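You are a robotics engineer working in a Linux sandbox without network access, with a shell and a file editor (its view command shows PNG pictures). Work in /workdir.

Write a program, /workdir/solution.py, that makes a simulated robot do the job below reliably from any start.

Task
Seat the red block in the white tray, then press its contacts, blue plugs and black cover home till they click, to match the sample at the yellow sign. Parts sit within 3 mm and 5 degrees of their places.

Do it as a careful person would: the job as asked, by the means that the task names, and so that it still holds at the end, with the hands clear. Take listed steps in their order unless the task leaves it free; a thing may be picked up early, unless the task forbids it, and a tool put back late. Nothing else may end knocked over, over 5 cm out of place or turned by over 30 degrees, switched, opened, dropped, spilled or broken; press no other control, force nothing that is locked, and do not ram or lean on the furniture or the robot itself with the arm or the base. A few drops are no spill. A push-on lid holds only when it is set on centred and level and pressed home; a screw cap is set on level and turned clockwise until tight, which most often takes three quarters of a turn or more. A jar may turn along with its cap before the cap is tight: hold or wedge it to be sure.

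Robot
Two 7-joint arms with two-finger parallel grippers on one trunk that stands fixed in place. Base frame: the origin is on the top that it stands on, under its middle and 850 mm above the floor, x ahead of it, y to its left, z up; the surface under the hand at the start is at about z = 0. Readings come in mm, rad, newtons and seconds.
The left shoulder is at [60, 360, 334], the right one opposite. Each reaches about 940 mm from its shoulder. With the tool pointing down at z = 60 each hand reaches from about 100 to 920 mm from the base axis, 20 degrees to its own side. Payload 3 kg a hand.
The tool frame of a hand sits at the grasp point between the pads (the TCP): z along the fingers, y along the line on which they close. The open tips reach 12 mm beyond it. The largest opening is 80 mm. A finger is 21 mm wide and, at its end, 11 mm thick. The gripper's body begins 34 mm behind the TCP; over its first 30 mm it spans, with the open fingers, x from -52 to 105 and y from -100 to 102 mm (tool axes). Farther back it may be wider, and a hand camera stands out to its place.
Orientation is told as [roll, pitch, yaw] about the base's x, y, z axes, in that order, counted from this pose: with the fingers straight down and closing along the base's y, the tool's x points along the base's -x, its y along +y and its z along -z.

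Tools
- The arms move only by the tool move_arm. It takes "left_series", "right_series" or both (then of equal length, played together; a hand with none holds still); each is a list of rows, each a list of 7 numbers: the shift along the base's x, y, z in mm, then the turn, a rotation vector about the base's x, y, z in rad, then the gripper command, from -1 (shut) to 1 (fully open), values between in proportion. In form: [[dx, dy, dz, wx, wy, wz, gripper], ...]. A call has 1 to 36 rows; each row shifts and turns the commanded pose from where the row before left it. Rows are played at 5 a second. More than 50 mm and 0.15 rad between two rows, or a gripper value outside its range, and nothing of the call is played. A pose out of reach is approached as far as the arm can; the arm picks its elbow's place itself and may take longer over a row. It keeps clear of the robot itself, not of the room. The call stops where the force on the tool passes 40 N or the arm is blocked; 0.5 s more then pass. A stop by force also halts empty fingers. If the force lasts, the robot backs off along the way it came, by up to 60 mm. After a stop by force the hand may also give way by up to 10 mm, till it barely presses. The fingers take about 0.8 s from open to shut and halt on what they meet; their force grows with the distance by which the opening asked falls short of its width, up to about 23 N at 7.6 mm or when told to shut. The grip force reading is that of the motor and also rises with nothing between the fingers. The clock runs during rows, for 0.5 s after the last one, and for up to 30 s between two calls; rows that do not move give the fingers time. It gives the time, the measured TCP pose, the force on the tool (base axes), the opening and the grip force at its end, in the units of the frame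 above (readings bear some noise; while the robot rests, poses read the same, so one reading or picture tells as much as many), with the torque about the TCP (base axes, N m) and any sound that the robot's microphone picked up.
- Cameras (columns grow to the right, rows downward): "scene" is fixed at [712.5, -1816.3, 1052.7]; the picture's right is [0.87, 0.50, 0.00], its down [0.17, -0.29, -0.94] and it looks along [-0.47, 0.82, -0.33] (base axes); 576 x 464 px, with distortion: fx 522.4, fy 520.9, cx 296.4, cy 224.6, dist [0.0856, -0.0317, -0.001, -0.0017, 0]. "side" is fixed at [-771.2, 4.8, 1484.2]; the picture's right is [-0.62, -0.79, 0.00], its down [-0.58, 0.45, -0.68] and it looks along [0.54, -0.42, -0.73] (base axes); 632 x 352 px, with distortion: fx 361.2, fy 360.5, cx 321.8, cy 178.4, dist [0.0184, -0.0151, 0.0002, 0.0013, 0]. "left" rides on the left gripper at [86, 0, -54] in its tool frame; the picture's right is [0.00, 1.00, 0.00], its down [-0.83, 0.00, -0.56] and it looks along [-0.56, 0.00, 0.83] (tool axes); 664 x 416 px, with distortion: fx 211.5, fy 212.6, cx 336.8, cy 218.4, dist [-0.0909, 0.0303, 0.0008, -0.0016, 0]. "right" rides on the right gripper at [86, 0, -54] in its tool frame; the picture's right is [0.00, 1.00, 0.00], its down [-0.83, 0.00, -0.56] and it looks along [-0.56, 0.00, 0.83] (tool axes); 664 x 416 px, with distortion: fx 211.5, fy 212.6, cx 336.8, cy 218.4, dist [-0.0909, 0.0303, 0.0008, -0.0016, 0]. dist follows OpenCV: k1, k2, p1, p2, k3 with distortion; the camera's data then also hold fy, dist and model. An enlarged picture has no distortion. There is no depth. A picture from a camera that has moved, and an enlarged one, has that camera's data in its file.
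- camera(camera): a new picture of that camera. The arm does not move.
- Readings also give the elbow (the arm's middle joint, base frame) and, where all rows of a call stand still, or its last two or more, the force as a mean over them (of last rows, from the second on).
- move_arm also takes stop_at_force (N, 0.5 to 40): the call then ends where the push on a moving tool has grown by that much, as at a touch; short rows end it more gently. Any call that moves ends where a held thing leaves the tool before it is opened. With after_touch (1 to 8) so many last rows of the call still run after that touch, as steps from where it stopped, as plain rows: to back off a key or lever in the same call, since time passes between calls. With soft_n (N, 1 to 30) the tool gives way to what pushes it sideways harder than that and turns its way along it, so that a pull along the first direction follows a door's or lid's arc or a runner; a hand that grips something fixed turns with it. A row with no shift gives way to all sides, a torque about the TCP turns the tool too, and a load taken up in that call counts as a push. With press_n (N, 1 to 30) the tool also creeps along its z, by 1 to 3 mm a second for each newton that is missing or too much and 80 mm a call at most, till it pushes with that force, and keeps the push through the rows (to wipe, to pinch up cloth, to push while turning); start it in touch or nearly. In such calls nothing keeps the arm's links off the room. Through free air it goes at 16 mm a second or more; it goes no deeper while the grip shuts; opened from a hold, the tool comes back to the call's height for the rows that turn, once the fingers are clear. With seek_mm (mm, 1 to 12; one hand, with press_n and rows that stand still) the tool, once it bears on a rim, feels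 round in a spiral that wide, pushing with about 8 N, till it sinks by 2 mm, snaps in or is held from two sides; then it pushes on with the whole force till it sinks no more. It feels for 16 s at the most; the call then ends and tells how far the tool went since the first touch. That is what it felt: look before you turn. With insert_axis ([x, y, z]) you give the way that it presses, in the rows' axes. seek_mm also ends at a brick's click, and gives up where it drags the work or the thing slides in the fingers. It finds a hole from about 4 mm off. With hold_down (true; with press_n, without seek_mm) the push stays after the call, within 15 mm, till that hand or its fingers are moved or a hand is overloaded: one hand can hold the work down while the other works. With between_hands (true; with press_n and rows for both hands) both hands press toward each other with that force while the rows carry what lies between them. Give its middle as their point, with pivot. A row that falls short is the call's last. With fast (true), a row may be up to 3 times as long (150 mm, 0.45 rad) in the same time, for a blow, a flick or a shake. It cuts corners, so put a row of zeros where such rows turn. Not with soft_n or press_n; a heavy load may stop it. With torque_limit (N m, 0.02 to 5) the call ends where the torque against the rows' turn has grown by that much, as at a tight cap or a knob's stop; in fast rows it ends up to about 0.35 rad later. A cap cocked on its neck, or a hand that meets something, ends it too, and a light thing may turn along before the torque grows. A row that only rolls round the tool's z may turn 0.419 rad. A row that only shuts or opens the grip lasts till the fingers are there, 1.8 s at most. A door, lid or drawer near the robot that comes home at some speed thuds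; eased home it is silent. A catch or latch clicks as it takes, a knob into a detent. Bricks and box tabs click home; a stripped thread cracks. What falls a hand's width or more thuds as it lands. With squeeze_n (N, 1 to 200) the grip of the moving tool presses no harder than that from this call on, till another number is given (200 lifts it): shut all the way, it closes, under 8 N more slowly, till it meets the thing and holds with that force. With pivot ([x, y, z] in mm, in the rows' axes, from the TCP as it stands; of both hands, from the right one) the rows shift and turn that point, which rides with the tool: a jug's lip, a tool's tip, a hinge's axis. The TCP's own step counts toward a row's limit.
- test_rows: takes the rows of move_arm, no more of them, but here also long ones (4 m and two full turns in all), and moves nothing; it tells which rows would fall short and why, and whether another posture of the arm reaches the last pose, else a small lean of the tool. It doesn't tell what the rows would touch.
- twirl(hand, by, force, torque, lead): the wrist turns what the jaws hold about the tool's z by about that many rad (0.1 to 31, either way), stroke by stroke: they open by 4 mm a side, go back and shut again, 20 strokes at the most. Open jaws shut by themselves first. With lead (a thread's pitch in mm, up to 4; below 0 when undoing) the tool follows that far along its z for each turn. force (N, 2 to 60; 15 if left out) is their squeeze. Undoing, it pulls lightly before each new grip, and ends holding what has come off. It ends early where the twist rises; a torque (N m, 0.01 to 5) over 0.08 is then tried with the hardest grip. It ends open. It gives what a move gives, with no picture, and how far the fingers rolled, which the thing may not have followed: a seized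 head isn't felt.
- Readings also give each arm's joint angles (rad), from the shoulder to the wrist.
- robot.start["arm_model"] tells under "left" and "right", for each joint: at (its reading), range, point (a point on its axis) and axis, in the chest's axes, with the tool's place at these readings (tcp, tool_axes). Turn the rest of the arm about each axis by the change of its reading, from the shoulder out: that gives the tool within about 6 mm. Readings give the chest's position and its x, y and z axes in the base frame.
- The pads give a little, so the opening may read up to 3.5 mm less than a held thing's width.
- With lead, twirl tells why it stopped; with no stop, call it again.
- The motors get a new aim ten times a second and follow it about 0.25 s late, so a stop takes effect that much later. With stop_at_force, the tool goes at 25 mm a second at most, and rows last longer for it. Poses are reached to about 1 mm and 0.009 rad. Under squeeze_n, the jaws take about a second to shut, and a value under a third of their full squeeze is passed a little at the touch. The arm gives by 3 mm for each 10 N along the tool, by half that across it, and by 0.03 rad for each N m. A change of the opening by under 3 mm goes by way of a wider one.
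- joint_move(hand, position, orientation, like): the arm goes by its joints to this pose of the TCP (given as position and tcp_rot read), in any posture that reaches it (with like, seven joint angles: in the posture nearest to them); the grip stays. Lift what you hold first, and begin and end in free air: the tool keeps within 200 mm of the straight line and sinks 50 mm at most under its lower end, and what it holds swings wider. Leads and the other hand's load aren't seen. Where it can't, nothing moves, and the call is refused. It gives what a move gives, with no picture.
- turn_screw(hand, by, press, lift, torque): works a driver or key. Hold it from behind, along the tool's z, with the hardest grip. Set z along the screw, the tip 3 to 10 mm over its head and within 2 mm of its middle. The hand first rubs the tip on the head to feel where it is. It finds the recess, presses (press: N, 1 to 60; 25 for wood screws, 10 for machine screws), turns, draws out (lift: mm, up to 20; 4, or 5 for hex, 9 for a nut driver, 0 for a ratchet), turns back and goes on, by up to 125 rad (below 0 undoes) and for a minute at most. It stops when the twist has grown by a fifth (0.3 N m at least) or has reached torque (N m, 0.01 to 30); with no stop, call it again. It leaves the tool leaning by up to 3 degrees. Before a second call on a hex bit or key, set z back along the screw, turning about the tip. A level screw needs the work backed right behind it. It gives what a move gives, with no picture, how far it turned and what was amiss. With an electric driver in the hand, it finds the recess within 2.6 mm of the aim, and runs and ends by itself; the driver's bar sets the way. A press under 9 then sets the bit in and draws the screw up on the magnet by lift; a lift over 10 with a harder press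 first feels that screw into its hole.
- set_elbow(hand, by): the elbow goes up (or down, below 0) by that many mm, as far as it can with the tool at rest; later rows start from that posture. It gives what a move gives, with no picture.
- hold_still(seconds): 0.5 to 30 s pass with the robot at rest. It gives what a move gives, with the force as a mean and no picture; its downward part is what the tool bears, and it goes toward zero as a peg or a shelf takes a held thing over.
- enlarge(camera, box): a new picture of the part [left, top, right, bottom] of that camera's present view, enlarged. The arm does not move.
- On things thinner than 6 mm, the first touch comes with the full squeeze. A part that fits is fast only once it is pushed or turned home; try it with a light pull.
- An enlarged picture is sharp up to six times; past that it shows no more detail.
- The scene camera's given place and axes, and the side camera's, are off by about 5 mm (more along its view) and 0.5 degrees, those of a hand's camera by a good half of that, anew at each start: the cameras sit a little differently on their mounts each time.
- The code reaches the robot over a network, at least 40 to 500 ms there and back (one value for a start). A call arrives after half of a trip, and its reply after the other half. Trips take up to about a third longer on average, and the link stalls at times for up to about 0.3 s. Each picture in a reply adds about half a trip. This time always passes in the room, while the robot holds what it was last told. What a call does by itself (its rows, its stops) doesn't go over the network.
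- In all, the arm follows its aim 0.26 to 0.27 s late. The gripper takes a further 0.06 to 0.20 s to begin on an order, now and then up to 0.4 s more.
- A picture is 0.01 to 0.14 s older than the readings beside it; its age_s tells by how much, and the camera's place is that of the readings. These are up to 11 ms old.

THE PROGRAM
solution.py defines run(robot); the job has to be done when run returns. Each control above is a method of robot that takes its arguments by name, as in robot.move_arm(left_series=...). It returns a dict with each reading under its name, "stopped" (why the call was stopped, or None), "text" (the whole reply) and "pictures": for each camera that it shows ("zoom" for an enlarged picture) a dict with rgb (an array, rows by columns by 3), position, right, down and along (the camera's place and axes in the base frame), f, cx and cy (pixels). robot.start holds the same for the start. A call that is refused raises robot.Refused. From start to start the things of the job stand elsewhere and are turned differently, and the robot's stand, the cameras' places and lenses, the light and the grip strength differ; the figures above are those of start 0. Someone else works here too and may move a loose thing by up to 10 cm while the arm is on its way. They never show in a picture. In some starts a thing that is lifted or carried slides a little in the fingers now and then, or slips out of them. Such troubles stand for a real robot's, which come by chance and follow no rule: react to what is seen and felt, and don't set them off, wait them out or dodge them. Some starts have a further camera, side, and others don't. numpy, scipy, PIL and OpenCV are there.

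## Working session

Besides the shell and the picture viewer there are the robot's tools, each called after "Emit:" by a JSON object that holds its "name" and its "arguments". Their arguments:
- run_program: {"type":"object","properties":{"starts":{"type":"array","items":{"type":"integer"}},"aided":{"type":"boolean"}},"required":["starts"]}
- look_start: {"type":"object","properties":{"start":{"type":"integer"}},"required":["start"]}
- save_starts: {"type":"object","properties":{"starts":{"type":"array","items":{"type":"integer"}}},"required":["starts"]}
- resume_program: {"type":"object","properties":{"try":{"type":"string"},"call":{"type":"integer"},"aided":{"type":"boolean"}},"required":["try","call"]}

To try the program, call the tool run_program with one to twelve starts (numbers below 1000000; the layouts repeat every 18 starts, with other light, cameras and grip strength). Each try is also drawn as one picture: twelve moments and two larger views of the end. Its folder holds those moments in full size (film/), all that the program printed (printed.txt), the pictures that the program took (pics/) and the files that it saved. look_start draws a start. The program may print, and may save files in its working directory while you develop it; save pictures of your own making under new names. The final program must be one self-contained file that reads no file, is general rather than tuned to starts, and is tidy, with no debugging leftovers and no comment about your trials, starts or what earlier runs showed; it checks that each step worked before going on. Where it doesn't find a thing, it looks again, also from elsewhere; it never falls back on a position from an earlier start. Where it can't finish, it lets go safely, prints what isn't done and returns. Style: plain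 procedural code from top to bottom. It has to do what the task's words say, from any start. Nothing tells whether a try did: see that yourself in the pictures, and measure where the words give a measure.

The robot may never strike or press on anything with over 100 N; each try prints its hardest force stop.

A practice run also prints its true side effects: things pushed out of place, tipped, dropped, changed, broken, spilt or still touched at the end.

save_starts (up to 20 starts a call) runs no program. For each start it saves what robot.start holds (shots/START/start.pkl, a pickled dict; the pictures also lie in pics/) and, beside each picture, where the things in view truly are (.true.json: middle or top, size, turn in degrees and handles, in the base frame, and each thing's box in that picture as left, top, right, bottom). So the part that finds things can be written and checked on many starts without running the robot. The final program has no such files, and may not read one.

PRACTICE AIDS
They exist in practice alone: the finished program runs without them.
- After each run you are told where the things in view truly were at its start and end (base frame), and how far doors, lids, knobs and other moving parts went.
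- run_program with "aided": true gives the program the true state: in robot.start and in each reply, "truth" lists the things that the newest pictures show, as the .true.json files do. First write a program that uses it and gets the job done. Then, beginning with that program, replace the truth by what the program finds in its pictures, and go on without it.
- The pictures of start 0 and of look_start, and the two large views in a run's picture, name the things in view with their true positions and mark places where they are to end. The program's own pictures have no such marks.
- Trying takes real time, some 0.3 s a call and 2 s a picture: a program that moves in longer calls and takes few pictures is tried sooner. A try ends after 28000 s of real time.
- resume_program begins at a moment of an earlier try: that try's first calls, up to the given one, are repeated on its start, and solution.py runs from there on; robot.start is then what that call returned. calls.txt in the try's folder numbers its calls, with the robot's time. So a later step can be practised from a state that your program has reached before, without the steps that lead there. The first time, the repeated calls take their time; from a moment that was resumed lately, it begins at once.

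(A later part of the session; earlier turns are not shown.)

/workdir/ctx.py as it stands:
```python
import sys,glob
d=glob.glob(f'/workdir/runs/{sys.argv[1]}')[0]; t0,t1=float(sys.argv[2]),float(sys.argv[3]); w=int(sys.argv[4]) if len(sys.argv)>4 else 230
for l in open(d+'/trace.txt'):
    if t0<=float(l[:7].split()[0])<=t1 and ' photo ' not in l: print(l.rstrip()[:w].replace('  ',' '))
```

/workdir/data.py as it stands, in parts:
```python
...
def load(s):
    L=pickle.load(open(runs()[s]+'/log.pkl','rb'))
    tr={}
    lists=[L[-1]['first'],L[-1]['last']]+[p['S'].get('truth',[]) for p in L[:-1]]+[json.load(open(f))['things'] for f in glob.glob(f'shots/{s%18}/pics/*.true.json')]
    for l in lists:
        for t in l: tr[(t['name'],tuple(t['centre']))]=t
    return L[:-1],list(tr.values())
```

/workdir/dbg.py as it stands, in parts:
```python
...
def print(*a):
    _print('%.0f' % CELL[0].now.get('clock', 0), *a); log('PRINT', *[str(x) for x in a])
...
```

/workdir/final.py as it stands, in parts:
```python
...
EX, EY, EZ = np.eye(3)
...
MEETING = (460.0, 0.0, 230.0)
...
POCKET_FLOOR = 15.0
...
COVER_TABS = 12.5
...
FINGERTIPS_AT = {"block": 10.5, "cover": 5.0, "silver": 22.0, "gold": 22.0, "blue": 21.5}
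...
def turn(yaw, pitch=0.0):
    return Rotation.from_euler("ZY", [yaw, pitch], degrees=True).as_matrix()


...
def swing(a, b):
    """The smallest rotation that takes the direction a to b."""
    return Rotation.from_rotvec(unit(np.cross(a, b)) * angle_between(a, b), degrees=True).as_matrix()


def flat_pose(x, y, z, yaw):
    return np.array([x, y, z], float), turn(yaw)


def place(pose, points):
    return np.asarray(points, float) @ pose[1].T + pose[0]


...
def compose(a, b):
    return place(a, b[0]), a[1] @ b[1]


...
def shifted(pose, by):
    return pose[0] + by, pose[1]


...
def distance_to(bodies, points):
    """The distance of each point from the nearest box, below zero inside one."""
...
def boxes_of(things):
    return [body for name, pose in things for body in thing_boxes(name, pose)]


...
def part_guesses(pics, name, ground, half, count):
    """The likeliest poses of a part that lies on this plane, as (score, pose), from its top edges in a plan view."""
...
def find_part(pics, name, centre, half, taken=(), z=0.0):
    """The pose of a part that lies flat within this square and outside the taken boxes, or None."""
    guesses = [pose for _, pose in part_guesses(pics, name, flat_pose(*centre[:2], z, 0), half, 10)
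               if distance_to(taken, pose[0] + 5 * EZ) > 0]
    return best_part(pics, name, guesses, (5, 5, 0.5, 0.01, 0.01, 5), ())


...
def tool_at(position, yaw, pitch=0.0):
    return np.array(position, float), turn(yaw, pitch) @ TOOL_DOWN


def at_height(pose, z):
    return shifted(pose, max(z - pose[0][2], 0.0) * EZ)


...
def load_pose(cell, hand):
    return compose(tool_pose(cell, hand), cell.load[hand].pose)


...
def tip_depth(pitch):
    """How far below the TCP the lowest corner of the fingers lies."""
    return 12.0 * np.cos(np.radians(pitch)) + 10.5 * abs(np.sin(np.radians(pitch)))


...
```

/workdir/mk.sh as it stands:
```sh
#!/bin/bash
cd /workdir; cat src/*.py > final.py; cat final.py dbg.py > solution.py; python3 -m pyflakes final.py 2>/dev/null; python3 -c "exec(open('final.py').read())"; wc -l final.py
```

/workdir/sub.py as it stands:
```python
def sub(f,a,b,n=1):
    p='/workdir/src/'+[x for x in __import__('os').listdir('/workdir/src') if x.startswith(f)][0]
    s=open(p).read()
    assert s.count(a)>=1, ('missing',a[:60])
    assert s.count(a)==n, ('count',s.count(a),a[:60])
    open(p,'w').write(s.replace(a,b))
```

```bash
cd /workdir && grep -H -E "sit flat|over the pins" runs/*/printed.txt | grep -v 039_ | cut -c1-140; grep -E "==|grasp|closed|held|PRINT|lower|propped|best_part|leant|noway" runs/039_start629/trace.txt | sed -n '1,70p' | cut -c1-150; python3 ctx.py 039_start630 324 348 170
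```

```text
runs/015_start1/printed.txt:461 cover: it does not sit flat on the block
runs/015_start1/printed.txt:484 cover: it does not sit flat on the block
runs/015_start1/printed.txt:507 cover: it does not sit flat on the block
runs/015_start13/printed.txt:549 cover: it does not sit flat on the block
runs/015_start13/printed.txt:573 cover: it does not sit flat on the block
runs/015_start13/printed.txt:597 cover: it does not sit flat on the block
runs/015_start13/printed.txt:620 cover: it does not sit flat on the block
runs/015_start13/printed.txt:644 cover: it does not sit flat on the block
runs/015_start13/printed.txt:670 cover: it does not sit flat on the block
runs/015_start3/printed.txt:648 cover: it does not sit flat on the block
runs/016_start5/printed.txt:120 block: it does not sit flat in the tray
runs/021_start1/printed.txt:393 cover: it did not go over the pins
runs/021_start1/printed.txt:404 cover: it did not go over the pins
runs/021_start12/printed.txt:409 cover: it did not go over the pins
runs/021_start6/printed.txt:420 cover: it did not go over the pins
runs/022_start201/printed.txt:421 cover: it did not go over the pins
runs/022_start203/printed.txt:121 block: it does not sit flat in the tray
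runs/025_start230/printed.txt:410 cover: it did not go over the pins
runs/032_start401/printed.txt:387 cover: it did not go over the pins
runs/034_start1043/printed.txt:519 cover: it did not go over the pins
runs/035_start5005/printed.txt:cover: it did not go over the pins
runs/035_start5010/printed.txt:cover: it did not go over the pins
runs/035_start5010/printed.txt:cover: it did not go over the pins
runs/037_start618/printed.txt:488 cover: it did not go over the pins
  57.9 == survey real 89 cpu 17
  81.8 == seat_block real 158 cpu 57
 117.1  best_part [pic13,pic14] block <631.1 -219.2 0.1|-178.9 -0.0 0.0> 0.80
 133.9  grasp block <631.1 -219.2 0.1|-178.9 -0.0 0.0> [right,<631.1 -219.2 22.6|1.1 0.0 -0.0>] 68
 139.0  closed <0.1 0.0 23.3|180.0 0.1 0.0> 49.80
 141.9 PRINT block: it slipped out of the fingers
 141.9 == seat_block real 227 cpu 74
 141.9 == search_patch [ 561.2 -176.2   76.2] real 227 cpu 74
 171.9  best_part [pic19,pic20] block <632.0 -220.2 -0.3|-178.2 -0.0 0.0> 0.81
 190.3  grasp block <632.0 -220.2 -0.3|-178.2 -0.0 0.0> [right,<632.0 -220.2 22.2|-178.2 -0.0 0.0>] 68
 195.3  closed <2.3 -0.0 19.9|0.0 0.3 0.0> 49.70
 203.9  held <2.8 0.4 20.3|0.2 -0.1 -0.0>
 206.8  lower -0.12
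 208.5  lower 8.58
 210.1  lower 8.18
 210.1  held <2.9 0.3 20.2|0.2 -0.1 0.1>
 211.6  lower -0.11
 213.4  lower 9.29
 214.8  lower 9.29
 214.8  held <2.5 0.3 20.2|0.4 -1.2 0.2>
 216.3  lower 0.25
 218.7  lower 1.85
 231.7  best_part [pic28,pic29] cover <377.5 21.6 -0.7|33.7 0.0 -0.0> 0.87
 236.1  grasp cover <377.5 21.6 -0.7|33.7 0.0 -0.0> [right,<395.9 33.8 22.6|-146.3 15.0 0.0>] 68
 240.6  closed <-19.4 -0.0 -14.0|-0.0 -15.2 -0.0> 49.70
 240.6 == hand_over right real 403 cpu 109
 261.0  closed <9.5 -0.0 29.4|180.0 27.9 -0.0> 49.60
 275.4 PRINT flip placed True
 281.1 == clear_cover real 478 cpu 110
 281.1 == search_patch [377.9  21.6  -2.3] real 478 cpu 110
 292.2  propped [pic32,pic33,pic34] cover <378.4 21.1 -13.0|36.2 -0.5 1.8> 0.73
 327.0  best_part [pic35,pic36] cover <378.6 21.0 -12.4|36.1 0.1 0.9> 0.81
 348.2  grasp cover <378.6 21.0 -12.4|36.1 0.1 0.9> [right,<360.9 8.1 13.3|36.1 0.0 0.0>] 68
 353.5  closed <-21.7 0.0 -6.3|-180.0 0.1 -0.0> 49.20
 353.5 == hand_over right real 631 cpu 185
 375.4  closed <9.9 0.0 28.1|0.0 -28.0 -0.0> 49.70
 387.4   noway l <612.3 -208.0 65.2|150.0 28.0 -0.0> strain 0.79 n23 left hand would fall short: row 16, 17, 18, 19, 22 (row 16: joint 1, 2 at its end
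 387.4   noway l <610.2 -213.3 65.2|165.0 28.0 -0.0> strain 0.83 n22 left hand would fall short: row 15, 16, 17, 18, 21, 22 (row 15: joint 1, 2 at its
 387.4   noway l <609.4 -218.9 65.2|180.0 28.0 -0.0> strain 0.89 n21 left hand would fall short: row 13, 14, 15, 16, 17, 20 (row 13: joint 1, 2 at its
 387.4   noway l <615.8 -203.5 65.2|135.0 28.0 -0.0> strain 0.87 n24 left hand would fall short: row 18, 19, 20, 22, 24 (row 18: joint 1, 2 at its end
 387.4   noway l <610.2 -224.6 65.2|-165.0 28.0 -0.0> strain 0.99 n20 left hand would fall short: row 12, 13, 14, 15, 16, 20 (row 12: joint 1 at its e
 387.4   noway l <620.4 -200.0 65.2|120.0 28.0 -0.0> strain 0.99 n26 left hand would fall short: row 19, 20, 21, 22, 24, 26 (row 19: joint 1, 2 at its
 387.4 == put_down left real 701 cpu 188
 402.1 == search_patch [379.4  21.4   2.9] real 722 cpu 188
 430.7  best_part [pic43,pic44] cover <380.2 21.1 -0.8|89.8 -0.0 -0.0> 0.84
 434.3  grasp cover <380.2 21.1 -0.8|89.8 -0.0 -0.0> [left,<380.3 59.1 23.8|-90.2 28.0 0.0>] 68
 438.5  closed <-31.0 -0.0 -26.5|-0.0 -28.2 0.0> 49.60
 438.5 == hand_over left real 776 cpu 199
 457.1  closed <-6.4 0.0 19.8|180.0 28.0 -0.0> 49.40
 472.6 PRINT flip placed True
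 478.0 == seat_cover real 843 cpu 201
 478.0 == search_patch [378.7  20.7  -2.7] real 843 cpu 201
 512.7  best_part [pic50,pic51] cover None None
 512.7 == search_patch [381.9  18.7  -1.6] real 900 cpu 215
 521.0  propped [pic52,pic53,pic54] cover <378.3 20.3 -13.4|59.4 0.1 -0.6> 0.72
 555.7  best_part [pic55,pic56] cover <377.4 19.7 -12.7|59.3 -0.3 1.3> 0.79
 564.0  grasp cover <377.4 19.7 -12.7|59.3 -0.3 1.3> [right,<380.4 24.9 16.8|59.3 28.0 -0.0>] 68
 569.2  closed <7.0 -0.0 -0.3|180.0 28.6 0.0> 49.40
 569.2 == hand_over right real 1040 cpu 297
 586.6  closed <-42.8 -0.0 -0.0|-0.0 -29.1 0.0> 49.70
 601.2  held <-41.6 -0.1 -1.0|-0.1 -28.3 -0.1>
 603.2  lower 0.50
 606.6  lower -0.20
 616.5  lower 0.90
 622.2  best_part [pic62,pic63] cover <476.7 -71.0 29.6|-44.8 0.0 0.8> 0.94
 628.3 PRINT Done.
 324.1  play l 1 <582.3 -49.3 17.4|-148.2 28.0 -0.1> err [-0.2 -0.4 0.3] F [0.2 0. 0.9] w 49.70 e-95 [220. 114. 483.]
 324.1 closed <-18.2 0.0 -12.1|-0.0 -28.1 0.0> 49.70
 324.1 == hand_over left real 594 cpu 171
 328.4  play l 17 <459.6 0.1 229.4|-89.9 -61.7 -0.2> err [-0.4 0.1 -0.6] F [ 0.9 -0.2 -0.6] w 49.70 e248 [277. 499. 534.]
 330.6 elbow 247.94 -> 44.79 [162.9 327.4 642.4] None
 335.2  play r 15 <458.1 -134.1 332.1|89.9 -62.1 0.1> err [-1.  0.3 -1.6] F [0. 0.7 0.8] w 67.70 e6 [ 45. -362. 658.]
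 336.2  play r 2 <509.6 -81.9 306.8|89.9 -62.1 0.3> err [ 0.4 -0.6 1.1] F [0.4 0.2 0.6] w 67.70 e-15 [ 119. -341. 656.]
 337.4  play r 2 <462.0 -59.4 294.1|89.9 -62.3 -0.2> err [ 2.8 -0.3 0. ] F [-0.7 0.6 0.2] w 67.70 e-2 [ 92. -339. 660.]
 340.2  play r 6 4.0 <458.6 -18.5 272.2|90.0 -62.3 0.0> err [-1.2 -1.2 -1.3] F [ 0. -0.1 -0.2] w 67.70 e-11 [ 117. -326. 653.]
 342.0  play r 1 <459.1 -18.7 272.3|90.1 -62.2 -0.4> err [-0.2 -0.9 -0.7] F [ 3.6 -0.5 -0.1] w 49.80 e-12 [ 115. -328. 653.]
 342.0 closed <8.3 0.0 28.9|-180.0 27.9 0.0> 49.80
 343.5  play l 1 <459.8 0.2 229.3|-89.2 -62.0 -0.6> err [-0.  0.2 -0.5] F [0.5 0. 0.9] w 61.40 e46 [164. 328. 642.]
 344.8  play l 3 <458.5 77.3 273.0|-89.2 -62.0 -0.6> err [-1.2 -2.3 1.2] F [-0.1 0.4 -0.4] w 61.40 e-29 [ 87. 305. 654.]
```

```bash
cd /workdir && python3 - <<'E'
from sub import sub
sub('b', '''def find_part(pics, name, centre, half, taken=(), z=0.0):
    """The pose of a part that lies flat within this square and outside the taken boxes, or None."""
    guesses = [pose for _, pose in part_guesses(pics, name, flat_pose(*centre[:2], z, 0), half, 10)
               if distance_to(taken, pose[0] + 5 * EZ) > 0]
''', '''def find_part(pics, name, centre, half, taken=(), heights=(0.0,)):
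    """The pose of a part that lies flat at one of these heights, within this square and outside the taken boxes, or None."""
    guesses = [pose for z in heights for _, pose in part_guesses(pics, name, flat_pose(*centre[:2], z, 0), half, 10)
               if distance_to(taken, at_height(pose, 5.0)[0]) > 0]
''')
sub('d', '''def at_height(pose, z):
    return shifted(pose, max(z - pose[0][2], 0.0) * EZ)


''', '')
sub('a', '''def blend(a, b, share):''', '''def at_height(pose, z):
    return shifted(pose, max(z - pose[0][2], 0.0) * EZ)


def blend(a, b, share):''')
sub('e', '''        pose = find_part(pics, name, centre, half, boxes_of(others), POCKET_FLOOR * (len(pair) - 1))
''', '''        heights = (0.0, -COVER_TABS) if name == "cover" else (POCKET_FLOOR * (len(pair) - 1),)
        pose = find_part(pics, name, centre, half, boxes_of(others), heights)
''')
sub('f', '''    thing = load_pose(cell, giver)
    facing = swing(turn(-90 * side, pitch - lean) @ EZ, thing[1][:, 2]) @ tool_at(MEETING, -90 * side, pitch)[1]

    def grip_pose(back):
        return place(thing, [along, 0, FINGERTIPS_AT[load.name] + tip_depth(lean)]) - back * facing[:, 2], facing
''', '''    thing = load_pose(cell, giver)

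    def grip_pose(back):
        facing = swing(turn(-90 * side, pitch - lean) @ EZ, thing[1][:, 2]) @ tool_at(MEETING, -90 * side, pitch)[1]
        return place(thing, [along, 0, FINGERTIPS_AT[load.name] + tip_depth(lean)]) - back * facing[:, 2], facing
''')
sub('f', '''        yield abs(x + 22) / 20 - pitch / 14 + (opening < 60), compose(frame, tool_at((x, 0, 1.3 + tip_depth(pitch)), 0, pitch)), opening
''', '''        tool = compose(frame, tool_at((x, 0, 1.3 + tip_depth(pitch)), 0, pitch))
        yield abs(x + 22) / 20 - pitch / 14 + (opening < 60), tool, opening
''')
E
./mk.sh; awk 'length>127' final.py; python3 -c "print([(n,n%18) for n in range(631,660)])"
```

```text
1754 final.py
[(631, 1), (632, 2), (633, 3), (634, 4), (635, 5), (636, 6), (637, 7), (638, 8), (639, 9), (640, 10), (641, 11), (642, 12), (643, 13), (644, 14), (645, 15), (646, 16), (647, 17), (648, 0), (649, 1), (650, 2), (651, 3), (652, 4), (653, 5), (654, 6), (655, 7), (656, 8), (657, 9), (658, 10), (659, 11)]
```

Emit:
{"name": "run_program", "arguments": {"starts": [5004,631,632,633,634,635,636,637,639,641,643,645], "aided": true}}

```text
start 5004: the program ran to its end; ended at 514 s after 291 calls; force stops 0; side effects: none; picture: runs/040_start5004/film.png
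truly, at the start (base frame, mm): white tray middle [415.0, 71.0, 12.0], turned -27.0 degrees; red block middle [563.0, -60.0, 12.0], turned -141.0 degrees; silver contact middle [505.0, -178.0, 21.0], turned 174.0 degrees; gold contact middle [323.0, -94.0, 21.0], turned 111.0 degrees; silver contact middle [414.0, -81.0, 25.0], turned 135.0 degrees; blue plug middle [254.0, 2.0, 19.0], turned -114.0 degrees; blue plug middle [207.0, 88.0, 19.0], turned 80.0 degrees; silver contact middle [478.0, -161.0, 21.0], turned 143.0 degrees; silver contact middle [401.0, -129.0, 21.0], turned 100.0 degrees; gold contact middle [254.0, 98.0, 21.0], turned -19.0 degrees; black cover middle [306.0, 226.0, 10.0], turned -55.0 degrees; hopper lid middle [539.0, -470.0, 140.0], turned to -0.0 degrees (shut 0.0, open 112.0); backlight button middle [653.0, -455.0, 34.0], slid to -0.0 (shut 0.0, open 4.0); contact rack middle [357.0, -25.0, 10.0], turned 135.0 degrees
truly, at the end (base frame, mm): white tray middle [415.0, 71.0, 12.0], turned -27.0 degrees; red block middle [415.0, 72.0, 27.0], turned -27.0 degrees; silver contact middle [420.0, 55.0, 44.0], turned -152.0 degrees; gold contact middle [398.0, 66.0, 44.0], turned 148.0 degrees; silver contact middle [376.0, 78.0, 44.0], turned 153.0 degrees; blue plug middle [387.0, 100.0, 42.0], turned -172.0 degrees; blue plug middle [443.0, 44.0, 42.0], turned 68.0 degrees; silver contact middle [432.0, 77.0, 44.0], turned 123.0 degrees; silver contact middle [409.0, 89.0, 44.0], turned 106.0 degrees; gold contact middle [454.0, 66.0, 44.0], turned -18.0 degrees; black cover middle [415.0, 72.0, 40.0], turned -27.0 degrees; hopper lid middle [539.0, -470.0, 140.0], turned to -0.0 degrees (shut 0.0, open 112.0); backlight button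 middle [653.0, -455.0, 34.0], slid to -0.0 (shut 0.0, open 4.0)
truly, parts that move: hopper lid turns from 0 (shut) to 112 (open) degrees: -0 at the start, -0 to -0 on the way, -0 at the end; backlight button slides from 0 (shut) to 4 (open) mm: -0 at the start, -0 to -0 on the way, -0 at the end
514 Done.
real 1359 cpu 168 pics 66 clicks 9

start 631: the program ran to its end; ended at 433 s after 261 calls; force stops 0; side effects: none; picture: runs/040_start631/film.png
truly, at the start (base frame, mm): white tray middle [491.0, -1.0, 12.0], turned 114.0 degrees; red block middle [571.0, -137.0, 12.0], turned -131.0 degrees; silver contact middle [436.0, -154.0, 21.0], turned -136.0 degrees; gold contact middle [388.0, 56.0, 21.0], turned -79.0 degrees; silver contact middle [283.0, -126.0, 21.0], turned 35.0 degrees; silver contact middle [379.0, -122.0, 21.0], turned 56.0 degrees; silver contact middle [310.0, -26.0, 21.0], turned 38.0 degrees; gold contact middle [331.0, 66.0, 21.0], turned -34.0 degrees; black cover middle [332.0, 140.0, 10.0], turned -135.0 degrees; hopper lid middle [539.0, -470.0, 140.0], turned to -0.0 degrees (shut 0.0, open 112.0); backlight button middle [653.0, -455.0, 34.0], slid to -0.0 (shut 0.0, open 4.0); straight pin middle [408.0, -572.0, 110.0], turned 100.0 degrees; straight pin middle [424.0, -592.0, 110.0], turned 158.0 degrees; straight pin middle [423.0, -600.0, 110.0], turned 179.0 degrees; straight pin middle [412.0, -594.0, 110.0], turned 90.0 degrees; contact rack middle [357.0, -25.0, 10.0], turned 135.0 degrees
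truly, at the end (base frame, mm): white tray middle [491.0, -1.0, 12.0], turned 114.0 degrees; red block middle [492.0, -1.0, 27.0], turned 114.0 degrees; silver contact middle [486.0, -18.0, 44.0], turned 124.0 degrees; gold contact middle [465.0, 28.0, 44.0], turned -70.0 degrees; silver contact middle [498.0, 16.0, 44.0], turned 56.0 degrees; blue plug middle [496.0, -40.0, 42.0], turned -6.0 degrees; blue plug middle [488.0, 38.0, 42.0], turned -45.0 degrees; silver contact middle [519.0, -30.0, 44.0], turned 44.0 degrees; silver contact middle [475.0, 5.0, 44.0], turned 59.0 degrees; gold contact middle [508.0, -7.0, 44.0], turned -55.0 degrees; black cover middle [492.0, -1.0, 40.0], turned -65.0 degrees; hopper lid middle [539.0, -470.0, 140.0], turned to -0.0 degrees (shut 0.0, open 112.0); backlight button middle [653.0, -455.0, 34.0], slid to -0.0 (shut 0.0, open 4.0)
truly, parts that move: hopper lid turns from 0 (shut) to 112 (open) degrees: -0 at the start, -0 to -0 on the way, -0 at the end; backlight button slides from 0 (shut) to 4 (open) mm: -0 at the start, -0 to -0 on the way, -0 at the end
433 Done.
real 1267 cpu 153 pics 61 clicks 9

start 632: the program ran to its end; ended at 504 s after 285 calls; force stops 0; side effects: none; picture: runs/040_start632/film.png
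truly, at the start (base frame, mm): white tray middle [450.0, 45.0, 12.0], turned -54.0 degrees; red block middle [592.0, -177.0, 12.0], turned -95.0 degrees; silver contact middle [528.0, -90.0, 21.0], turned -160.0 degrees; gold contact middle [356.0, -89.0, 21.0], turned 135.0 degrees; silver contact middle [364.0, 23.0, 21.0], turned 28.0 degrees; blue plug middle [211.0, -24.0, 19.0], turned -158.0 degrees; blue plug middle [183.0, 77.0, 19.0], turned -86.0 degrees; silver contact middle [447.0, -168.0, 21.0], turned -50.0 degrees; silver contact middle [407.0, -145.0, 21.0], turned -12.0 degrees; black cover middle [336.0, 127.0, 10.0], turned -133.0 degrees; hopper lid middle [539.0, -470.0, 140.0], turned to -0.0 degrees (shut 0.0, open 112.0); contact rack middle [357.0, -25.0, 10.0], turned 135.0 degrees; backlight button middle [653.0, -455.0, 34.0], slid to -0.0 (shut 0.0, open 4.0); straight pin middle [430.0, -572.0, 110.0], turned 72.0 degrees; straight pin middle [423.0, -571.0, 110.0], turned 73.0 degrees; straight pin middle [434.0, -581.0, 110.0], turned -177.0 degrees
truly, at the end (base frame, mm): white tray middle [450.0, 45.0, 12.0], turned -54.0 degrees; red block middle [450.0, 45.0, 27.0], turned -54.0 degrees; silver contact middle [418.0, 68.0, 44.0], turned -140.0 degrees; gold contact middle [483.0, 22.0, 44.0], turned -144.0 degrees; silver contact middle [468.0, 42.0, 44.0], turned -31.0 degrees; blue plug middle [462.0, 7.0, 42.0], turned -169.0 degrees; blue plug middle [439.0, 83.0, 42.0], turned -110.0 degrees; silver contact middle [453.0, 62.0, 44.0], turned -120.0 degrees; silver contact middle [448.0, 27.0, 44.0], turned 9.0 degrees; gold contact middle [433.0, 48.0, 44.0], turned -102.0 degrees; black cover middle [450.0, 45.0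, 40.0], turned -54.0 degrees; hopper lid middle [539.0, -470.0, 140.0], turned to -0.0 degrees (shut 0.0, open 112.0); backlight button middle [653.0, -455.0, 34.0], slid to -0.0 (shut 0.0, open 4.0)
truly, parts that move: hopper lid turns from 0 (shut) to 112 (open) degrees: -0 at the start, -0 to -0 on the way, -0 at the end; backlight button slides from 0 (shut) to 4 (open) mm: -0 at the start, -0 to -0 on the way, -0 at the end
504 Done.
real 1342 cpu 164 pics 64 clicks 9

start 633: the program ran to its end; ended at 452 s after 278 calls; force stops 0; side effects: none; picture: runs/040_start633/film.png
truly, at the start (base frame, mm): white tray middle [448.0, 63.0, 12.0], turned 141.0 degrees; red block middle [569.0, -93.0, 12.0], turned 81.0 degrees; silver contact middle [371.0, -142.0, 21.0], turned 174.0 degrees; gold contact middle [504.0, -35.0, 21.0], turned -54.0 degrees; silver contact middle [454.0, -44.0, 21.0], turned -135.0 degrees; blue plug middle [290.0, 56.0, 19.0], turned -87.0 degrees; blue plug middle [333.0, 198.0, 19.0], turned 163.0 degrees; silver contact middle [407.0, -162.0, 21.0], turned 88.0 degrees; gold contact middle [373.0, -80.0, 24.0], turned -155.0 degrees; black cover middle [348.0, 129.0, 10.0], turned -135.0 degrees; hopper lid middle [539.0, -470.0, 140.0], turned to -0.0 degrees (shut 0.0, open 112.0); contact rack middle [397.0, -72.0, 10.0], turned 138.0 degrees; backlight button middle [653.0, -455.0, 34.0], slid to -0.0 (shut 0.0, open 4.0); straight pin middle [434.0, -584.0, 110.0], turned -180.0 degrees; straight pin middle [424.0, -592.0, 110.0], turned 158.0 degrees; straight pin middle [423.0, -600.0, 110.0], turned 179.0 degrees
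truly, at the end (base frame, mm): white tray middle [448.0, 63.0, 12.0], turned 141.0 degrees; red block middle [448.0, 64.0, 27.0], turned 142.0 degrees; silver contact middle [446.0, 81.0, 44.0], turned -163.0 degrees; gold contact middle [466.0, 66.0, 44.0], turned -4.0 degrees; silver contact middle [450.0, 46.0, 44.0], turned 156.0 degrees; blue plug middle [427.0, 97.0, 42.0], turned -140.0 degrees; blue plug middle [470.0, 31.0, 42.0], turned 123.0 degrees; silver contact middle [485.0, 50.0, 44.0], turned 108.0 degrees; silver contact middle [431.0, 62.0, 44.0], turned -169.0 degrees; gold contact middle [411.0, 77.0, 44.0], turned -14.0 degrees; black cover middle [448.0, 64.0, 40.0], turned -38.0 degrees; hopper lid middle [539.0, -470.0, 140.0], turned to -0.0 degrees (shut 0.0, open 112.0); backlight button middle [653.0, -455.0, 34.0], slid to -0.0 (shut 0.0, open 4.0)
truly, parts that move: hopper lid turns from 0 (shut) to 112 (open) degrees: -0 at the start, -0 to -0 on the way, -0 at the end; backlight button slides from 0 (shut) to 4 (open) mm: -0 at the start, -0 to -0 on the way, -0 at the end
452 Done.
real 1316 cpu 166 pics 64 clicks 9

start 634: the program ran to its end; ended at 600 s after 289 calls; force stops 0; side effects: none; picture: runs/040_start634/film.png
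truly, at the start (base frame, mm): white tray middle [350.0, -232.0, 12.0], turned 167.0 degrees; red block middle [346.0, -447.0, 12.0], turned 77.0 degrees; silver contact middle [250.0, -343.0, 21.0], turned -62.0 degrees; gold contact middle [149.0, -70.0, 21.0], turned 9.0 degrees; silver contact middle [394.0, -351.0, 21.0], turned -26.0 degrees; blue plug middle [194.0, -92.0, 19.0], turned 66.0 degrees; blue plug middle [170.0, -12.0, 19.0], turned -164.0 degrees; silver contact middle [176.0, -261.0, 21.0], turned 126.0 degrees; silver contact middle [183.0, -163.0, 6.0], turned -94.0 degrees; gold contact middle [267.0, -115.0, 21.0], turned 86.0 degrees; black cover middle [362.0, -63.0, 10.0], turned 27.0 degrees; hopper lid middle [49.0, -613.0, 140.0], turned to -0.0 degrees (shut 0.0, open 112.0); backlight button middle [140.0, -683.0, 34.0], slid to -0.0 (shut 0.0, open 4.0); contact rack middle [235.0, -170.0, 10.0], turned 90.0 degrees
truly, at the end (base frame, mm): white tray middle [350.0, -232.0, 12.0], turned 167.0 degrees; red block middle [350.0, -232.0, 27.0], turned 167.0 degrees; silver contact middle [341.0, -217.0, 44.0], turned -90.0 degrees; gold contact middle [365.0, -223.0, 44.0], turned -48.0 degrees; silver contact middle [359.0, -247.0, 44.0], turned 6.0 degrees; blue plug middle [316.0, -212.0, 42.0], turned 83.0 degrees; blue plug middle [384.0, -253.0, 42.0], turned 108.0 degrees; silver contact middle [389.0, -228.0, 44.0], turned 158.0 degrees; silver contact middle [335.0, -241.0, 44.0], turned -92.0 degrees; gold contact middle [311.0, -236.0, 44.0], turned 72.0 degrees; black cover middle [350.0, -232.0, 40.0], turned -13.0 degrees; hand press ram middle [470.0, 820.0, 153.0], slid to 0.0 (shut 0.0, open 22.0); steel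 stud middle [655.0, 770.0, 31.0], slid to 0.0 (shut 0.0, open 6.0)
truly, parts that move: hopper lid turns from 0 (shut) to 112 (open) degrees: -0 at the start, -0 to -0 on the way, -0 at the end; backlight button slides from 0 (shut) to 4 (open) mm: -0 at the start, -0 to -0 on the way, -0 at the end; steel stud slides from 0 (shut) to 6 (open) mm: 0 at the start, 0 to 0 on the way, 0 at the end; hand press lever turns from 0 (shut) to 72 (open) degrees: -0 at the start, -0 to -0 on the way, -0 at the end; hand press ram slides from 0 (shut) to 22 (open) mm: 0 at the start, 0 to 0 on the way, 0 at the end
600 Done.
real 1458 cpu 170 pics 64 clicks 9

start 635: the program ran to its end; ended at 549 s after 279 calls; force stops 0; side effects: none; picture: runs/040_start635/film.png
truly, at the start (base frame, mm): white tray middle [465.0, 61.0, 12.0], turned 132.0 degrees; red block middle [574.0, -87.0, 12.0], turned 4.0 degrees; silver contact middle [358.0, -185.0, 21.0], turned 128.0 degrees; gold contact middle [392.0, 32.0, 21.0], turned -87.0 degrees; silver contact middle [438.0, -13.0, 21.0], turned -102.0 degrees; blue plug middle [254.0, -81.0, 19.0], turned -124.0 degrees; blue plug middle [177.0, -5.0, 19.0], turned 88.0 degrees; silver contact middle [300.0, -79.0, 21.0], turned 57.0 degrees; silver contact middle [377.0, -134.0, 21.0], turned -173.0 degrees; gold contact middle [357.0, 56.0, 21.0], turned -123.0 degrees; black cover middle [343.0, 138.0, 10.0], turned -124.0 degrees; hopper lid middle [539.0, -470.0, 140.0], turned to -0.0 degrees (shut 0.0, open 112.0); backlight button middle [653.0, -455.0, 34.0], slid to -0.0 (shut 0.0, open 4.0); contact rack middle [357.0, -25.0, 10.0], turned 135.0 degrees
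truly, at the end (base frame, mm): white tray middle [465.0, 61.0, 12.0], turned 132.0 degrees; red block middle [465.0, 61.0, 27.0], turned 132.0 degrees; silver contact middle [466.0, 79.0, 44.0], turned 152.0 degrees; gold contact middle [483.0, 61.0, 44.0], turned -1.0 degrees; silver contact middle [500.0, 42.0, 44.0], turned -105.0 degrees; blue plug middle [481.0, 25.0, 42.0], turned -113.0 degrees; blue plug middle [450.0, 98.0, 42.0], turned 70.0 degrees; silver contact middle [464.0, 44.0, 44.0], turned -37.0 degrees; silver contact middle [448.0, 63.0, 44.0], turned -136.0 degrees; gold contact middle [431.0, 81.0, 44.0], turned -126.0 degrees; black cover middle [465.0, 61.0, 40.0], turned -48.0 degrees; hopper lid middle [539.0, -470.0, 140.0], turned to -0.0 degrees (shut 0.0, open 112.0); backlight button middle [653.0, -455.0, 34.0], slid to -0.0 (shut 0.0, open 4.0)
truly, parts that move: hopper lid turns from 0 (shut) to 112 (open) degrees: -0 at the start, -0 to -0 on the way, -0 at the end; backlight button slides from 0 (shut) to 4 (open) mm: -0 at the start, -0 to -0 on the way, -0 at the end
548 Done.
real 1395 cpu 163 pics 64 clicks 9

start 636: the program ran to its end; ended at 530 s after 290 calls; force stops 0; side effects: none; picture: runs/040_start636/film.png
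truly, at the start (base frame, mm): white tray middle [434.0, 26.0, 12.0], turned 134.0 degrees; red block middle [558.0, -118.0, 12.0], turned -121.0 degrees; silver contact middle [432.0, -179.0, 21.0], turned -151.0 degrees; gold contact middle [216.0, -32.0, 21.0], turned -113.0 degrees; silver contact middle [244.0, -97.0, 21.0], turned 31.0 degrees; blue plug middle [232.0, 4.0, 19.0], turned 121.0 degrees; blue plug middle [161.0, 106.0, 19.0], turned 15.0 degrees; silver contact middle [356.0, -174.0, 21.0], turned 145.0 degrees; silver contact middle [516.0, -56.0, 21.0], turned -82.0 degrees; gold contact middle [334.0, -85.0, 21.0], turned 11.0 degrees; black cover middle [338.0, 121.0, 10.0], turned -125.0 degrees; hopper lid middle [539.0, -470.0, 140.0], turned to -0.0 degrees (shut 0.0, open 112.0); contact rack middle [357.0, -25.0, 10.0], turned 135.0 degrees; backlight button middle [653.0, -455.0, 34.0], slid to -0.0 (shut 0.0, open 4.0)
truly, at the end (base frame, mm): white tray middle [434.0, 26.0, 12.0], turned 134.0 degrees; red block middle [434.0, 27.0, 27.0], turned 134.0 degrees; silver contact middle [435.0, 44.0, 44.0], turned -137.0 degrees; gold contact middle [452.0, 26.0, 44.0], turned -100.0 degrees; silver contact middle [434.0, 9.0, 44.0], turned -46.0 degrees; blue plug middle [417.0, 63.0, 42.0], turned 105.0 degrees; blue plug middle [451.0, -9.0, 42.0], turned 14.0 degrees; silver contact middle [417.0, 27.0, 44.0], turned 159.0 degrees; silver contact middle [469.0, 8.0, 44.0], turned -72.0 degrees; gold contact middle [399.0, 45.0, 44.0], turned 99.0 degrees; black cover middle [434.0, 27.0, 40.0], turned -46.0 degrees; hopper lid middle [539.0, -470.0, 140.0], turned to -0.0 degrees (shut 0.0, open 112.0); backlight button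 middle [653.0, -455.0, 34.0], slid to -0.0 (shut 0.0, open 4.0)
truly, parts that move: hopper lid turns from 0 (shut) to 112 (open) degrees: -0 at the start, -0 to -0 on the way, -0 at the end; backlight button slides from 0 (shut) to 4 (open) mm: -0 at the start, -0 to -0 on the way, -0 at the end
530 Done.
real 1383 cpu 165 pics 64 clicks 9

start 637: the program ran to its end; ended at 476 s after 277 calls; force stops 0; side effects: none; picture: runs/040_start637/film.png
truly, at the start (base frame, mm): white tray middle [524.0, -23.0, 12.0], turned 122.0 degrees; red block middle [635.0, -147.0, 12.0], turned 13.0 degrees; silver contact middle [459.0, -191.0, 21.0], turned -90.0 degrees; gold contact middle [441.0, -60.0, 21.0], turned -73.0 degrees; silver contact middle [483.0, -95.0, 21.0], turned 18.0 degrees; blue plug middle [378.0, 50.0, 19.0], turned -143.0 degrees; silver contact middle [406.0, -139.0, 21.0], turned 75.0 degrees; silver contact middle [284.0, -91.0, 21.0], turned -110.0 degrees; gold contact middle [328.0, -57.0, 21.0], turned 160.0 degrees; black cover middle [355.0, 130.0, 10.0], turned 75.0 degrees; hopper lid middle [574.0, -505.0, 140.0], turned to -0.0 degrees (shut 0.0, open 112.0); backlight button middle [688.0, -490.0, 34.0], slid to -0.0 (shut 0.0, open 4.0); straight pin middle [486.0, -607.0, 110.0], turned 21.0 degrees; straight pin middle [469.0, -616.0, 110.0], turned -177.0 degrees; straight pin middle [469.0, -620.0, 110.0], turned -180.0 degrees; straight pin middle [459.0, -627.0, 110.0], turned 158.0 degrees
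truly, at the end (base frame, mm): white tray middle [524.0, -23.0, 12.0], turned 122.0 degrees; red block middle [524.0, -22.0, 27.0], turned 122.0 degrees; silver contact middle [555.0, -47.0, 44.0], turned -73.0 degrees; gold contact middle [494.0, 3.0, 44.0], turned 3.0 degrees; silver contact middle [520.0, -39.0, 44.0], turned -9.0 degrees; blue plug middle [515.0, 16.0, 42.0], turned 84.0 degrees; blue plug middle [534.0, -61.0, 42.0], turned -156.0 degrees; silver contact middle [507.0, -18.0, 44.0], turned 105.0 degrees; silver contact middle [528.0, -5.0, 44.0], turned -107.0 degrees; gold contact middle [542.0, -26.0, 44.0], turned -152.0 degrees; black cover middle [524.0, -22.0, 40.0], turned 122.0 degrees; hopper lid middle [574.0, -505.0, 140.0], turned to -0.0 degrees (shut 0.0, open 112.0); backlight button middle [688.0, -490.0, 34.0], slid to -0.0 (shut 0.0, open 4.0)
truly, parts that move: hopper lid turns from 0 (shut) to 112 (open) degrees: -0 at the start, -0 to -0 on the way, -0 at the end; backlight button slides from 0 (shut) to 4 (open) mm: -0 at the start, -0 to -0 on the way, -0 at the end
476 Done.
real 1323 cpu 168 pics 64 clicks 9

start 639: the program ran to its end; ended at 490 s after 285 calls; force stops 0; side effects: none; picture: runs/040_start639/film.png
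truly, at the start (base frame, mm): white tray middle [469.0, 75.0, 12.0], turned 146.0 degrees; red block middle [571.0, -37.0, 12.0], turned -136.0 degrees; silver contact middle [408.0, -139.0, 21.0], turned -84.0 degrees; gold contact middle [382.0, -67.0, 21.0], turned 33.0 degrees; silver contact middle [452.0, -119.0, 21.0], turned 159.0 degrees; blue plug middle [257.0, 38.0, 19.0], turned 78.0 degrees; silver contact middle [406.0, -93.0, 21.0], turned 111.0 degrees; silver contact middle [330.0, -94.0, 21.0], turned 50.0 degrees; gold contact middle [347.0, 123.0, 21.0], turned -62.0 degrees; black cover middle [383.0, 217.0, 10.0], turned -46.0 degrees; hopper lid middle [574.0, -434.0, 140.0], turned to -0.0 degrees (shut 0.0, open 112.0); backlight button middle [688.0, -420.0, 34.0], slid to -0.0 (shut 0.0, open 4.0); contact rack middle [392.0, 11.0, 10.0], turned 135.0 degrees; straight pin middle [458.0, -565.0, 110.0], turned 179.0 degrees
truly, at the end (base frame, mm): white tray middle [469.0, 75.0, 12.0], turned 146.0 degrees; red block middle [469.0, 75.0, 27.0], turned 146.0 degrees; silver contact middle [452.0, 72.0, 44.0], turned -99.0 degrees; gold contact middle [486.0, 79.0, 44.0], turned 76.0 degrees; silver contact middle [507.0, 65.0, 44.0], turned -172.0 degrees; blue plug middle [445.0, 107.0, 42.0], turned 75.0 degrees; blue plug middle [493.0, 44.0, 42.0], turned -19.0 degrees; silver contact middle [466.0, 93.0, 44.0], turned 120.0 degrees; silver contact middle [472.0, 58.0, 44.0], turned -15.0 degrees; gold contact middle [431.0, 86.0, 44.0], turned 69.0 degrees; black cover middle [469.0, 75.0, 40.0], turned -34.0 degrees; hopper lid middle [574.0, -434.0, 140.0], turned to -0.0 degrees (shut 0.0, open 112.0); backlight button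 middle [688.0, -420.0, 34.0], slid to -0.0 (shut 0.0, open 4.0)
truly, parts that move: hopper lid turns from 0 (shut) to 112 (open) degrees: -0 at the start, -0 to -0 on the way, -0 at the end; backlight button slides from 0 (shut) to 4 (open) mm: -0 at the start, -0 to -0 on the way, -0 at the end
415 cover: it is no longer where it was
490 Done.
real 1387 cpu 187 pics 67 clicks 9

start 641: the program ran to its end; ended at 562 s after 282 calls; force stops 0; side effects: none; picture: runs/040_start641/film.png
truly, at the start (base frame, mm): white tray middle [432.0, 63.0, 12.0], turned -64.0 degrees; red block middle [575.0, -137.0, 12.0], turned -102.0 degrees; silver contact middle [507.0, -75.0, 21.0], turned -33.0 degrees; gold contact middle [262.0, 12.0, 21.0], turned -150.0 degrees; silver contact middle [310.0, -60.0, 21.0], turned -79.0 degrees; blue plug middle [339.0, 40.0, 19.0], turned -127.0 degrees; blue plug middle [299.0, 198.0, 19.0], turned 34.0 degrees; silver contact middle [391.0, -59.0, 25.0], turned 135.0 degrees; silver contact middle [532.0, -5.0, 21.0], turned -55.0 degrees; gold contact middle [243.0, -103.0, 21.0], turned -80.0 degrees; black cover middle [345.0, 148.0, 10.0], turned -136.0 degrees; hopper lid middle [539.0, -470.0, 140.0], turned to -0.0 degrees (shut 0.0, open 112.0); contact rack middle [357.0, -25.0, 10.0], turned 135.0 degrees; backlight button middle [653.0, -455.0, 34.0], slid to -0.0 (shut 0.0, open 4.0)
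truly, at the end (base frame, mm): white tray middle [432.0, 63.0, 12.0], turned -64.0 degrees; red block middle [432.0, 63.0, 27.0], turned -64.0 degrees; silver contact middle [405.0, 92.0, 44.0], turned -6.0 degrees; gold contact middle [460.0, 35.0, 44.0], turned -95.0 degrees; silver contact middle [438.0, 80.0, 44.0], turned -171.0 degrees; blue plug middle [427.0, 103.0, 42.0], turned -98.0 degrees; blue plug middle [437.0, 24.0, 42.0], turned 30.0 degrees; silver contact middle [426.0, 47.0, 44.0], turned 146.0 degrees; silver contact middle [449.0, 58.0, 44.0], turned -43.0 degrees; gold contact middle [415.0, 69.0, 44.0], turned -71.0 degrees; black cover middle [432.0, 63.0, 40.0], turned -64.0 degrees; hopper lid middle [539.0, -470.0, 140.0], turned to -0.0 degrees (shut 0.0, open 112.0); backlight button middle [653.0, -455.0, 34.0], slid to -0.0 (shut 0.0, open 4.0)
truly, parts that move: hopper lid turns from 0 (shut) to 112 (open) degrees: -0 at the start, -0 to -0 on the way, -0 at the end; backlight button slides from 0 (shut) to 4 (open) mm: -0 at the start, -0 to -0 on the way, -0 at the end
562 Done.
real 1427 cpu 169 pics 64 clicks 9

start 643: the program ran to its end; ended at 484 s after 279 calls; force stops 0; side effects: none; picture: runs/040_start643/film.png
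truly, at the start (base frame, mm): white tray middle [451.0, 45.0, 12.0], turned -38.0 degrees; red block middle [569.0, -141.0, 12.0], turned 70.0 degrees; silver contact middle [519.0, -75.0, 21.0], turned -153.0 degrees; gold contact middle [329.0, -53.0, 21.0], turned 175.0 degrees; silver contact middle [409.0, -48.0, 25.0], turned -152.0 degrees; blue plug middle [284.0, 210.0, 19.0], turned 123.0 degrees; silver contact middle [396.0, -10.0, 21.0], turned 116.0 degrees; silver contact middle [369.0, -65.0, 25.0], turned -27.0 degrees; gold contact middle [401.0, -133.0, 21.0], turned -14.0 degrees; black cover middle [356.0, 139.0, 10.0], turned -127.0 degrees; hopper lid middle [539.0, -470.0, 140.0], turned to -0.0 degrees (shut 0.0, open 112.0); contact rack middle [357.0, -25.0, 10.0], turned 135.0 degrees
truly, at the end (base frame, mm): white tray middle [451.0, 45.0, 12.0], turned -38.0 degrees; red block middle [451.0, 46.0, 27.0], turned -38.0 degrees; silver contact middle [414.0, 59.0, 44.0], turned -133.0 degrees; gold contact middle [488.0, 32.0, 44.0], turned -79.0 degrees; silver contact middle [449.0, 63.0, 44.0], turned 155.0 degrees; blue plug middle [473.0, 13.0, 42.0], turned -28.0 degrees; blue plug middle [429.0, 79.0, 42.0], turned 24.0 degrees; silver contact middle [468.0, 48.0, 44.0], turned 79.0 degrees; silver contact middle [453.0, 28.0, 44.0], turned -36.0 degrees; gold contact middle [433.0, 44.0, 44.0], turned 98.0 degrees; black cover middle [451.0, 46.0, 40.0], turned -39.0 degrees; hopper lid middle [539.0, -470.0, 140.0], turned to -0.0 degrees (shut 0.0, open 112.0); backlight button middle [653.0, -455.0, 34.0], slid to -0.0 (shut 0.0, open 4.0)
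truly, parts that move: hopper lid turns from 0 (shut) to 112 (open) degrees: -0 at the start, -0 to -0 on the way, -0 at the end; backlight button slides from 0 (shut) to 4 (open) mm: -0 at the start, -0 to -0 on the way, -0 at the end
132 block: it is no longer where it was
484 Done.
real 1387 cpu 179 pics 67 clicks 9

start 645: the program ran to its end; ended at 467 s after 276 calls; force stops 0; side effects: none; picture: runs/040_start645/film.png
truly, at the start (base frame, mm): white tray middle [456.0, 52.0, 12.0], turned 140.0 degrees; red block middle [578.0, -87.0, 12.0], turned -147.0 degrees; silver contact middle [461.0, -178.0, 21.0], turned -90.0 degrees; gold contact middle [289.0, -31.0, 6.0], turned 125.0 degrees; silver contact middle [545.0, -36.0, 21.0], turned 41.0 degrees; blue plug middle [319.0, -58.0, 19.0], turned -55.0 degrees; silver contact middle [391.0, -59.0, 25.0], turned 135.0 degrees; silver contact middle [322.0, 98.0, 21.0], turned -61.0 degrees; gold contact middle [483.0, -68.0, 21.0], turned -89.0 degrees; black cover middle [345.0, 172.0, 10.0], turned -59.0 degrees; hopper lid middle [539.0, -470.0, 140.0], turned to -0.0 degrees (shut 0.0, open 112.0); contact rack middle [357.0, -25.0, 10.0], turned 135.0 degrees; backlight button middle [653.0, -455.0, 34.0], slid to -0.0 (shut 0.0, open 4.0); straight pin middle [434.0, -584.0, 110.0], turned -180.0 degrees
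truly, at the end (base frame, mm): white tray middle [456.0, 52.0, 12.0], turned 140.0 degrees; red block middle [456.0, 52.0, 27.0], turned 140.0 degrees; silver contact middle [458.0, 34.0, 44.0], turned -160.0 degrees; gold contact middle [419.0, 67.0, 44.0], turned 90.0 degrees; silver contact middle [455.0, 69.0, 44.0], turned 61.0 degrees; blue plug middle [435.0, 86.0, 42.0], turned -77.0 degrees; blue plug middle [476.0, 18.0, 42.0], turned 136.0 degrees; silver contact middle [493.0, 37.0, 44.0], turned 139.0 degrees; silver contact middle [438.0, 50.0, 44.0], turned -87.0 degrees; gold contact middle [474.0, 53.0, 44.0], turned 5.0 degrees; black cover middle [456.0, 52.0, 40.0], turned -40.0 degrees; hopper lid middle [539.0, -470.0, 140.0], turned to -0.0 degrees (shut 0.0, open 112.0); backlight button middle [653.0, -455.0, 34.0], slid to -0.0 (shut 0.0, open 4.0)
truly, parts that move: hopper lid turns from 0 (shut) to 112 (open) degrees: -0 at the start, -0 to -0 on the way, -0 at the end; backlight button slides from 0 (shut) to 4 (open) mm: -0 at the start, -0 to -0 on the way, -0 at the end
467 Done.
real 1318 cpu 157 pics 63 clicks 9
```

```bash
cd /workdir; grep -l leant runs/040*/trace.txt; grep -h "stopped" runs/040*/trace.txt | grep -v "the force\|the forc\|the for\|the fo\|the f" | cut -c1-200 | head; cat rep.py | head -30; python3 rep.py 040 2>&1 | tail -30 | cut -c1-200; cp -r src src_040; cp final.py solution.py
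```

```text
import sys,glob,re
for d in sorted(glob.glob(f'/workdir/runs/{sys.argv[1]}_*'),key=lambda d:int(d.split('start')[1])):
    print(d.split('/')[-1],' | '.join(l.strip()[:110] for l in open(d+'/printed.txt').read().strip().split('\n')[-14:]))
040_start631 433 Done. | real 1267 cpu 153 pics 61 clicks 9
040_start632 504 Done. | real 1342 cpu 164 pics 64 clicks 9
040_start633 452 Done. | real 1316 cpu 166 pics 64 clicks 9
040_start634 600 Done. | real 1458 cpu 170 pics 64 clicks 9
040_start635 548 Done. | real 1395 cpu 163 pics 64 clicks 9
040_start636 530 Done. | real 1383 cpu 165 pics 64 clicks 9
040_start637 476 Done. | real 1323 cpu 168 pics 64 clicks 9
040_start639 415 cover: it is no longer where it was | 490 Done. | real 1387 cpu 187 pics 67 clicks 9
040_start641 562 Done. | real 1427 cpu 169 pics 64 clicks 9
040_start643 132 block: it is no longer where it was | 484 Done. | real 1387 cpu 179 pics 67 clicks 9
040_start645 467 Done. | real 1318 cpu 157 pics 63 clicks 9
040_start5004 514 Done. | real 1359 cpu 168 pics 66 clicks 9
```

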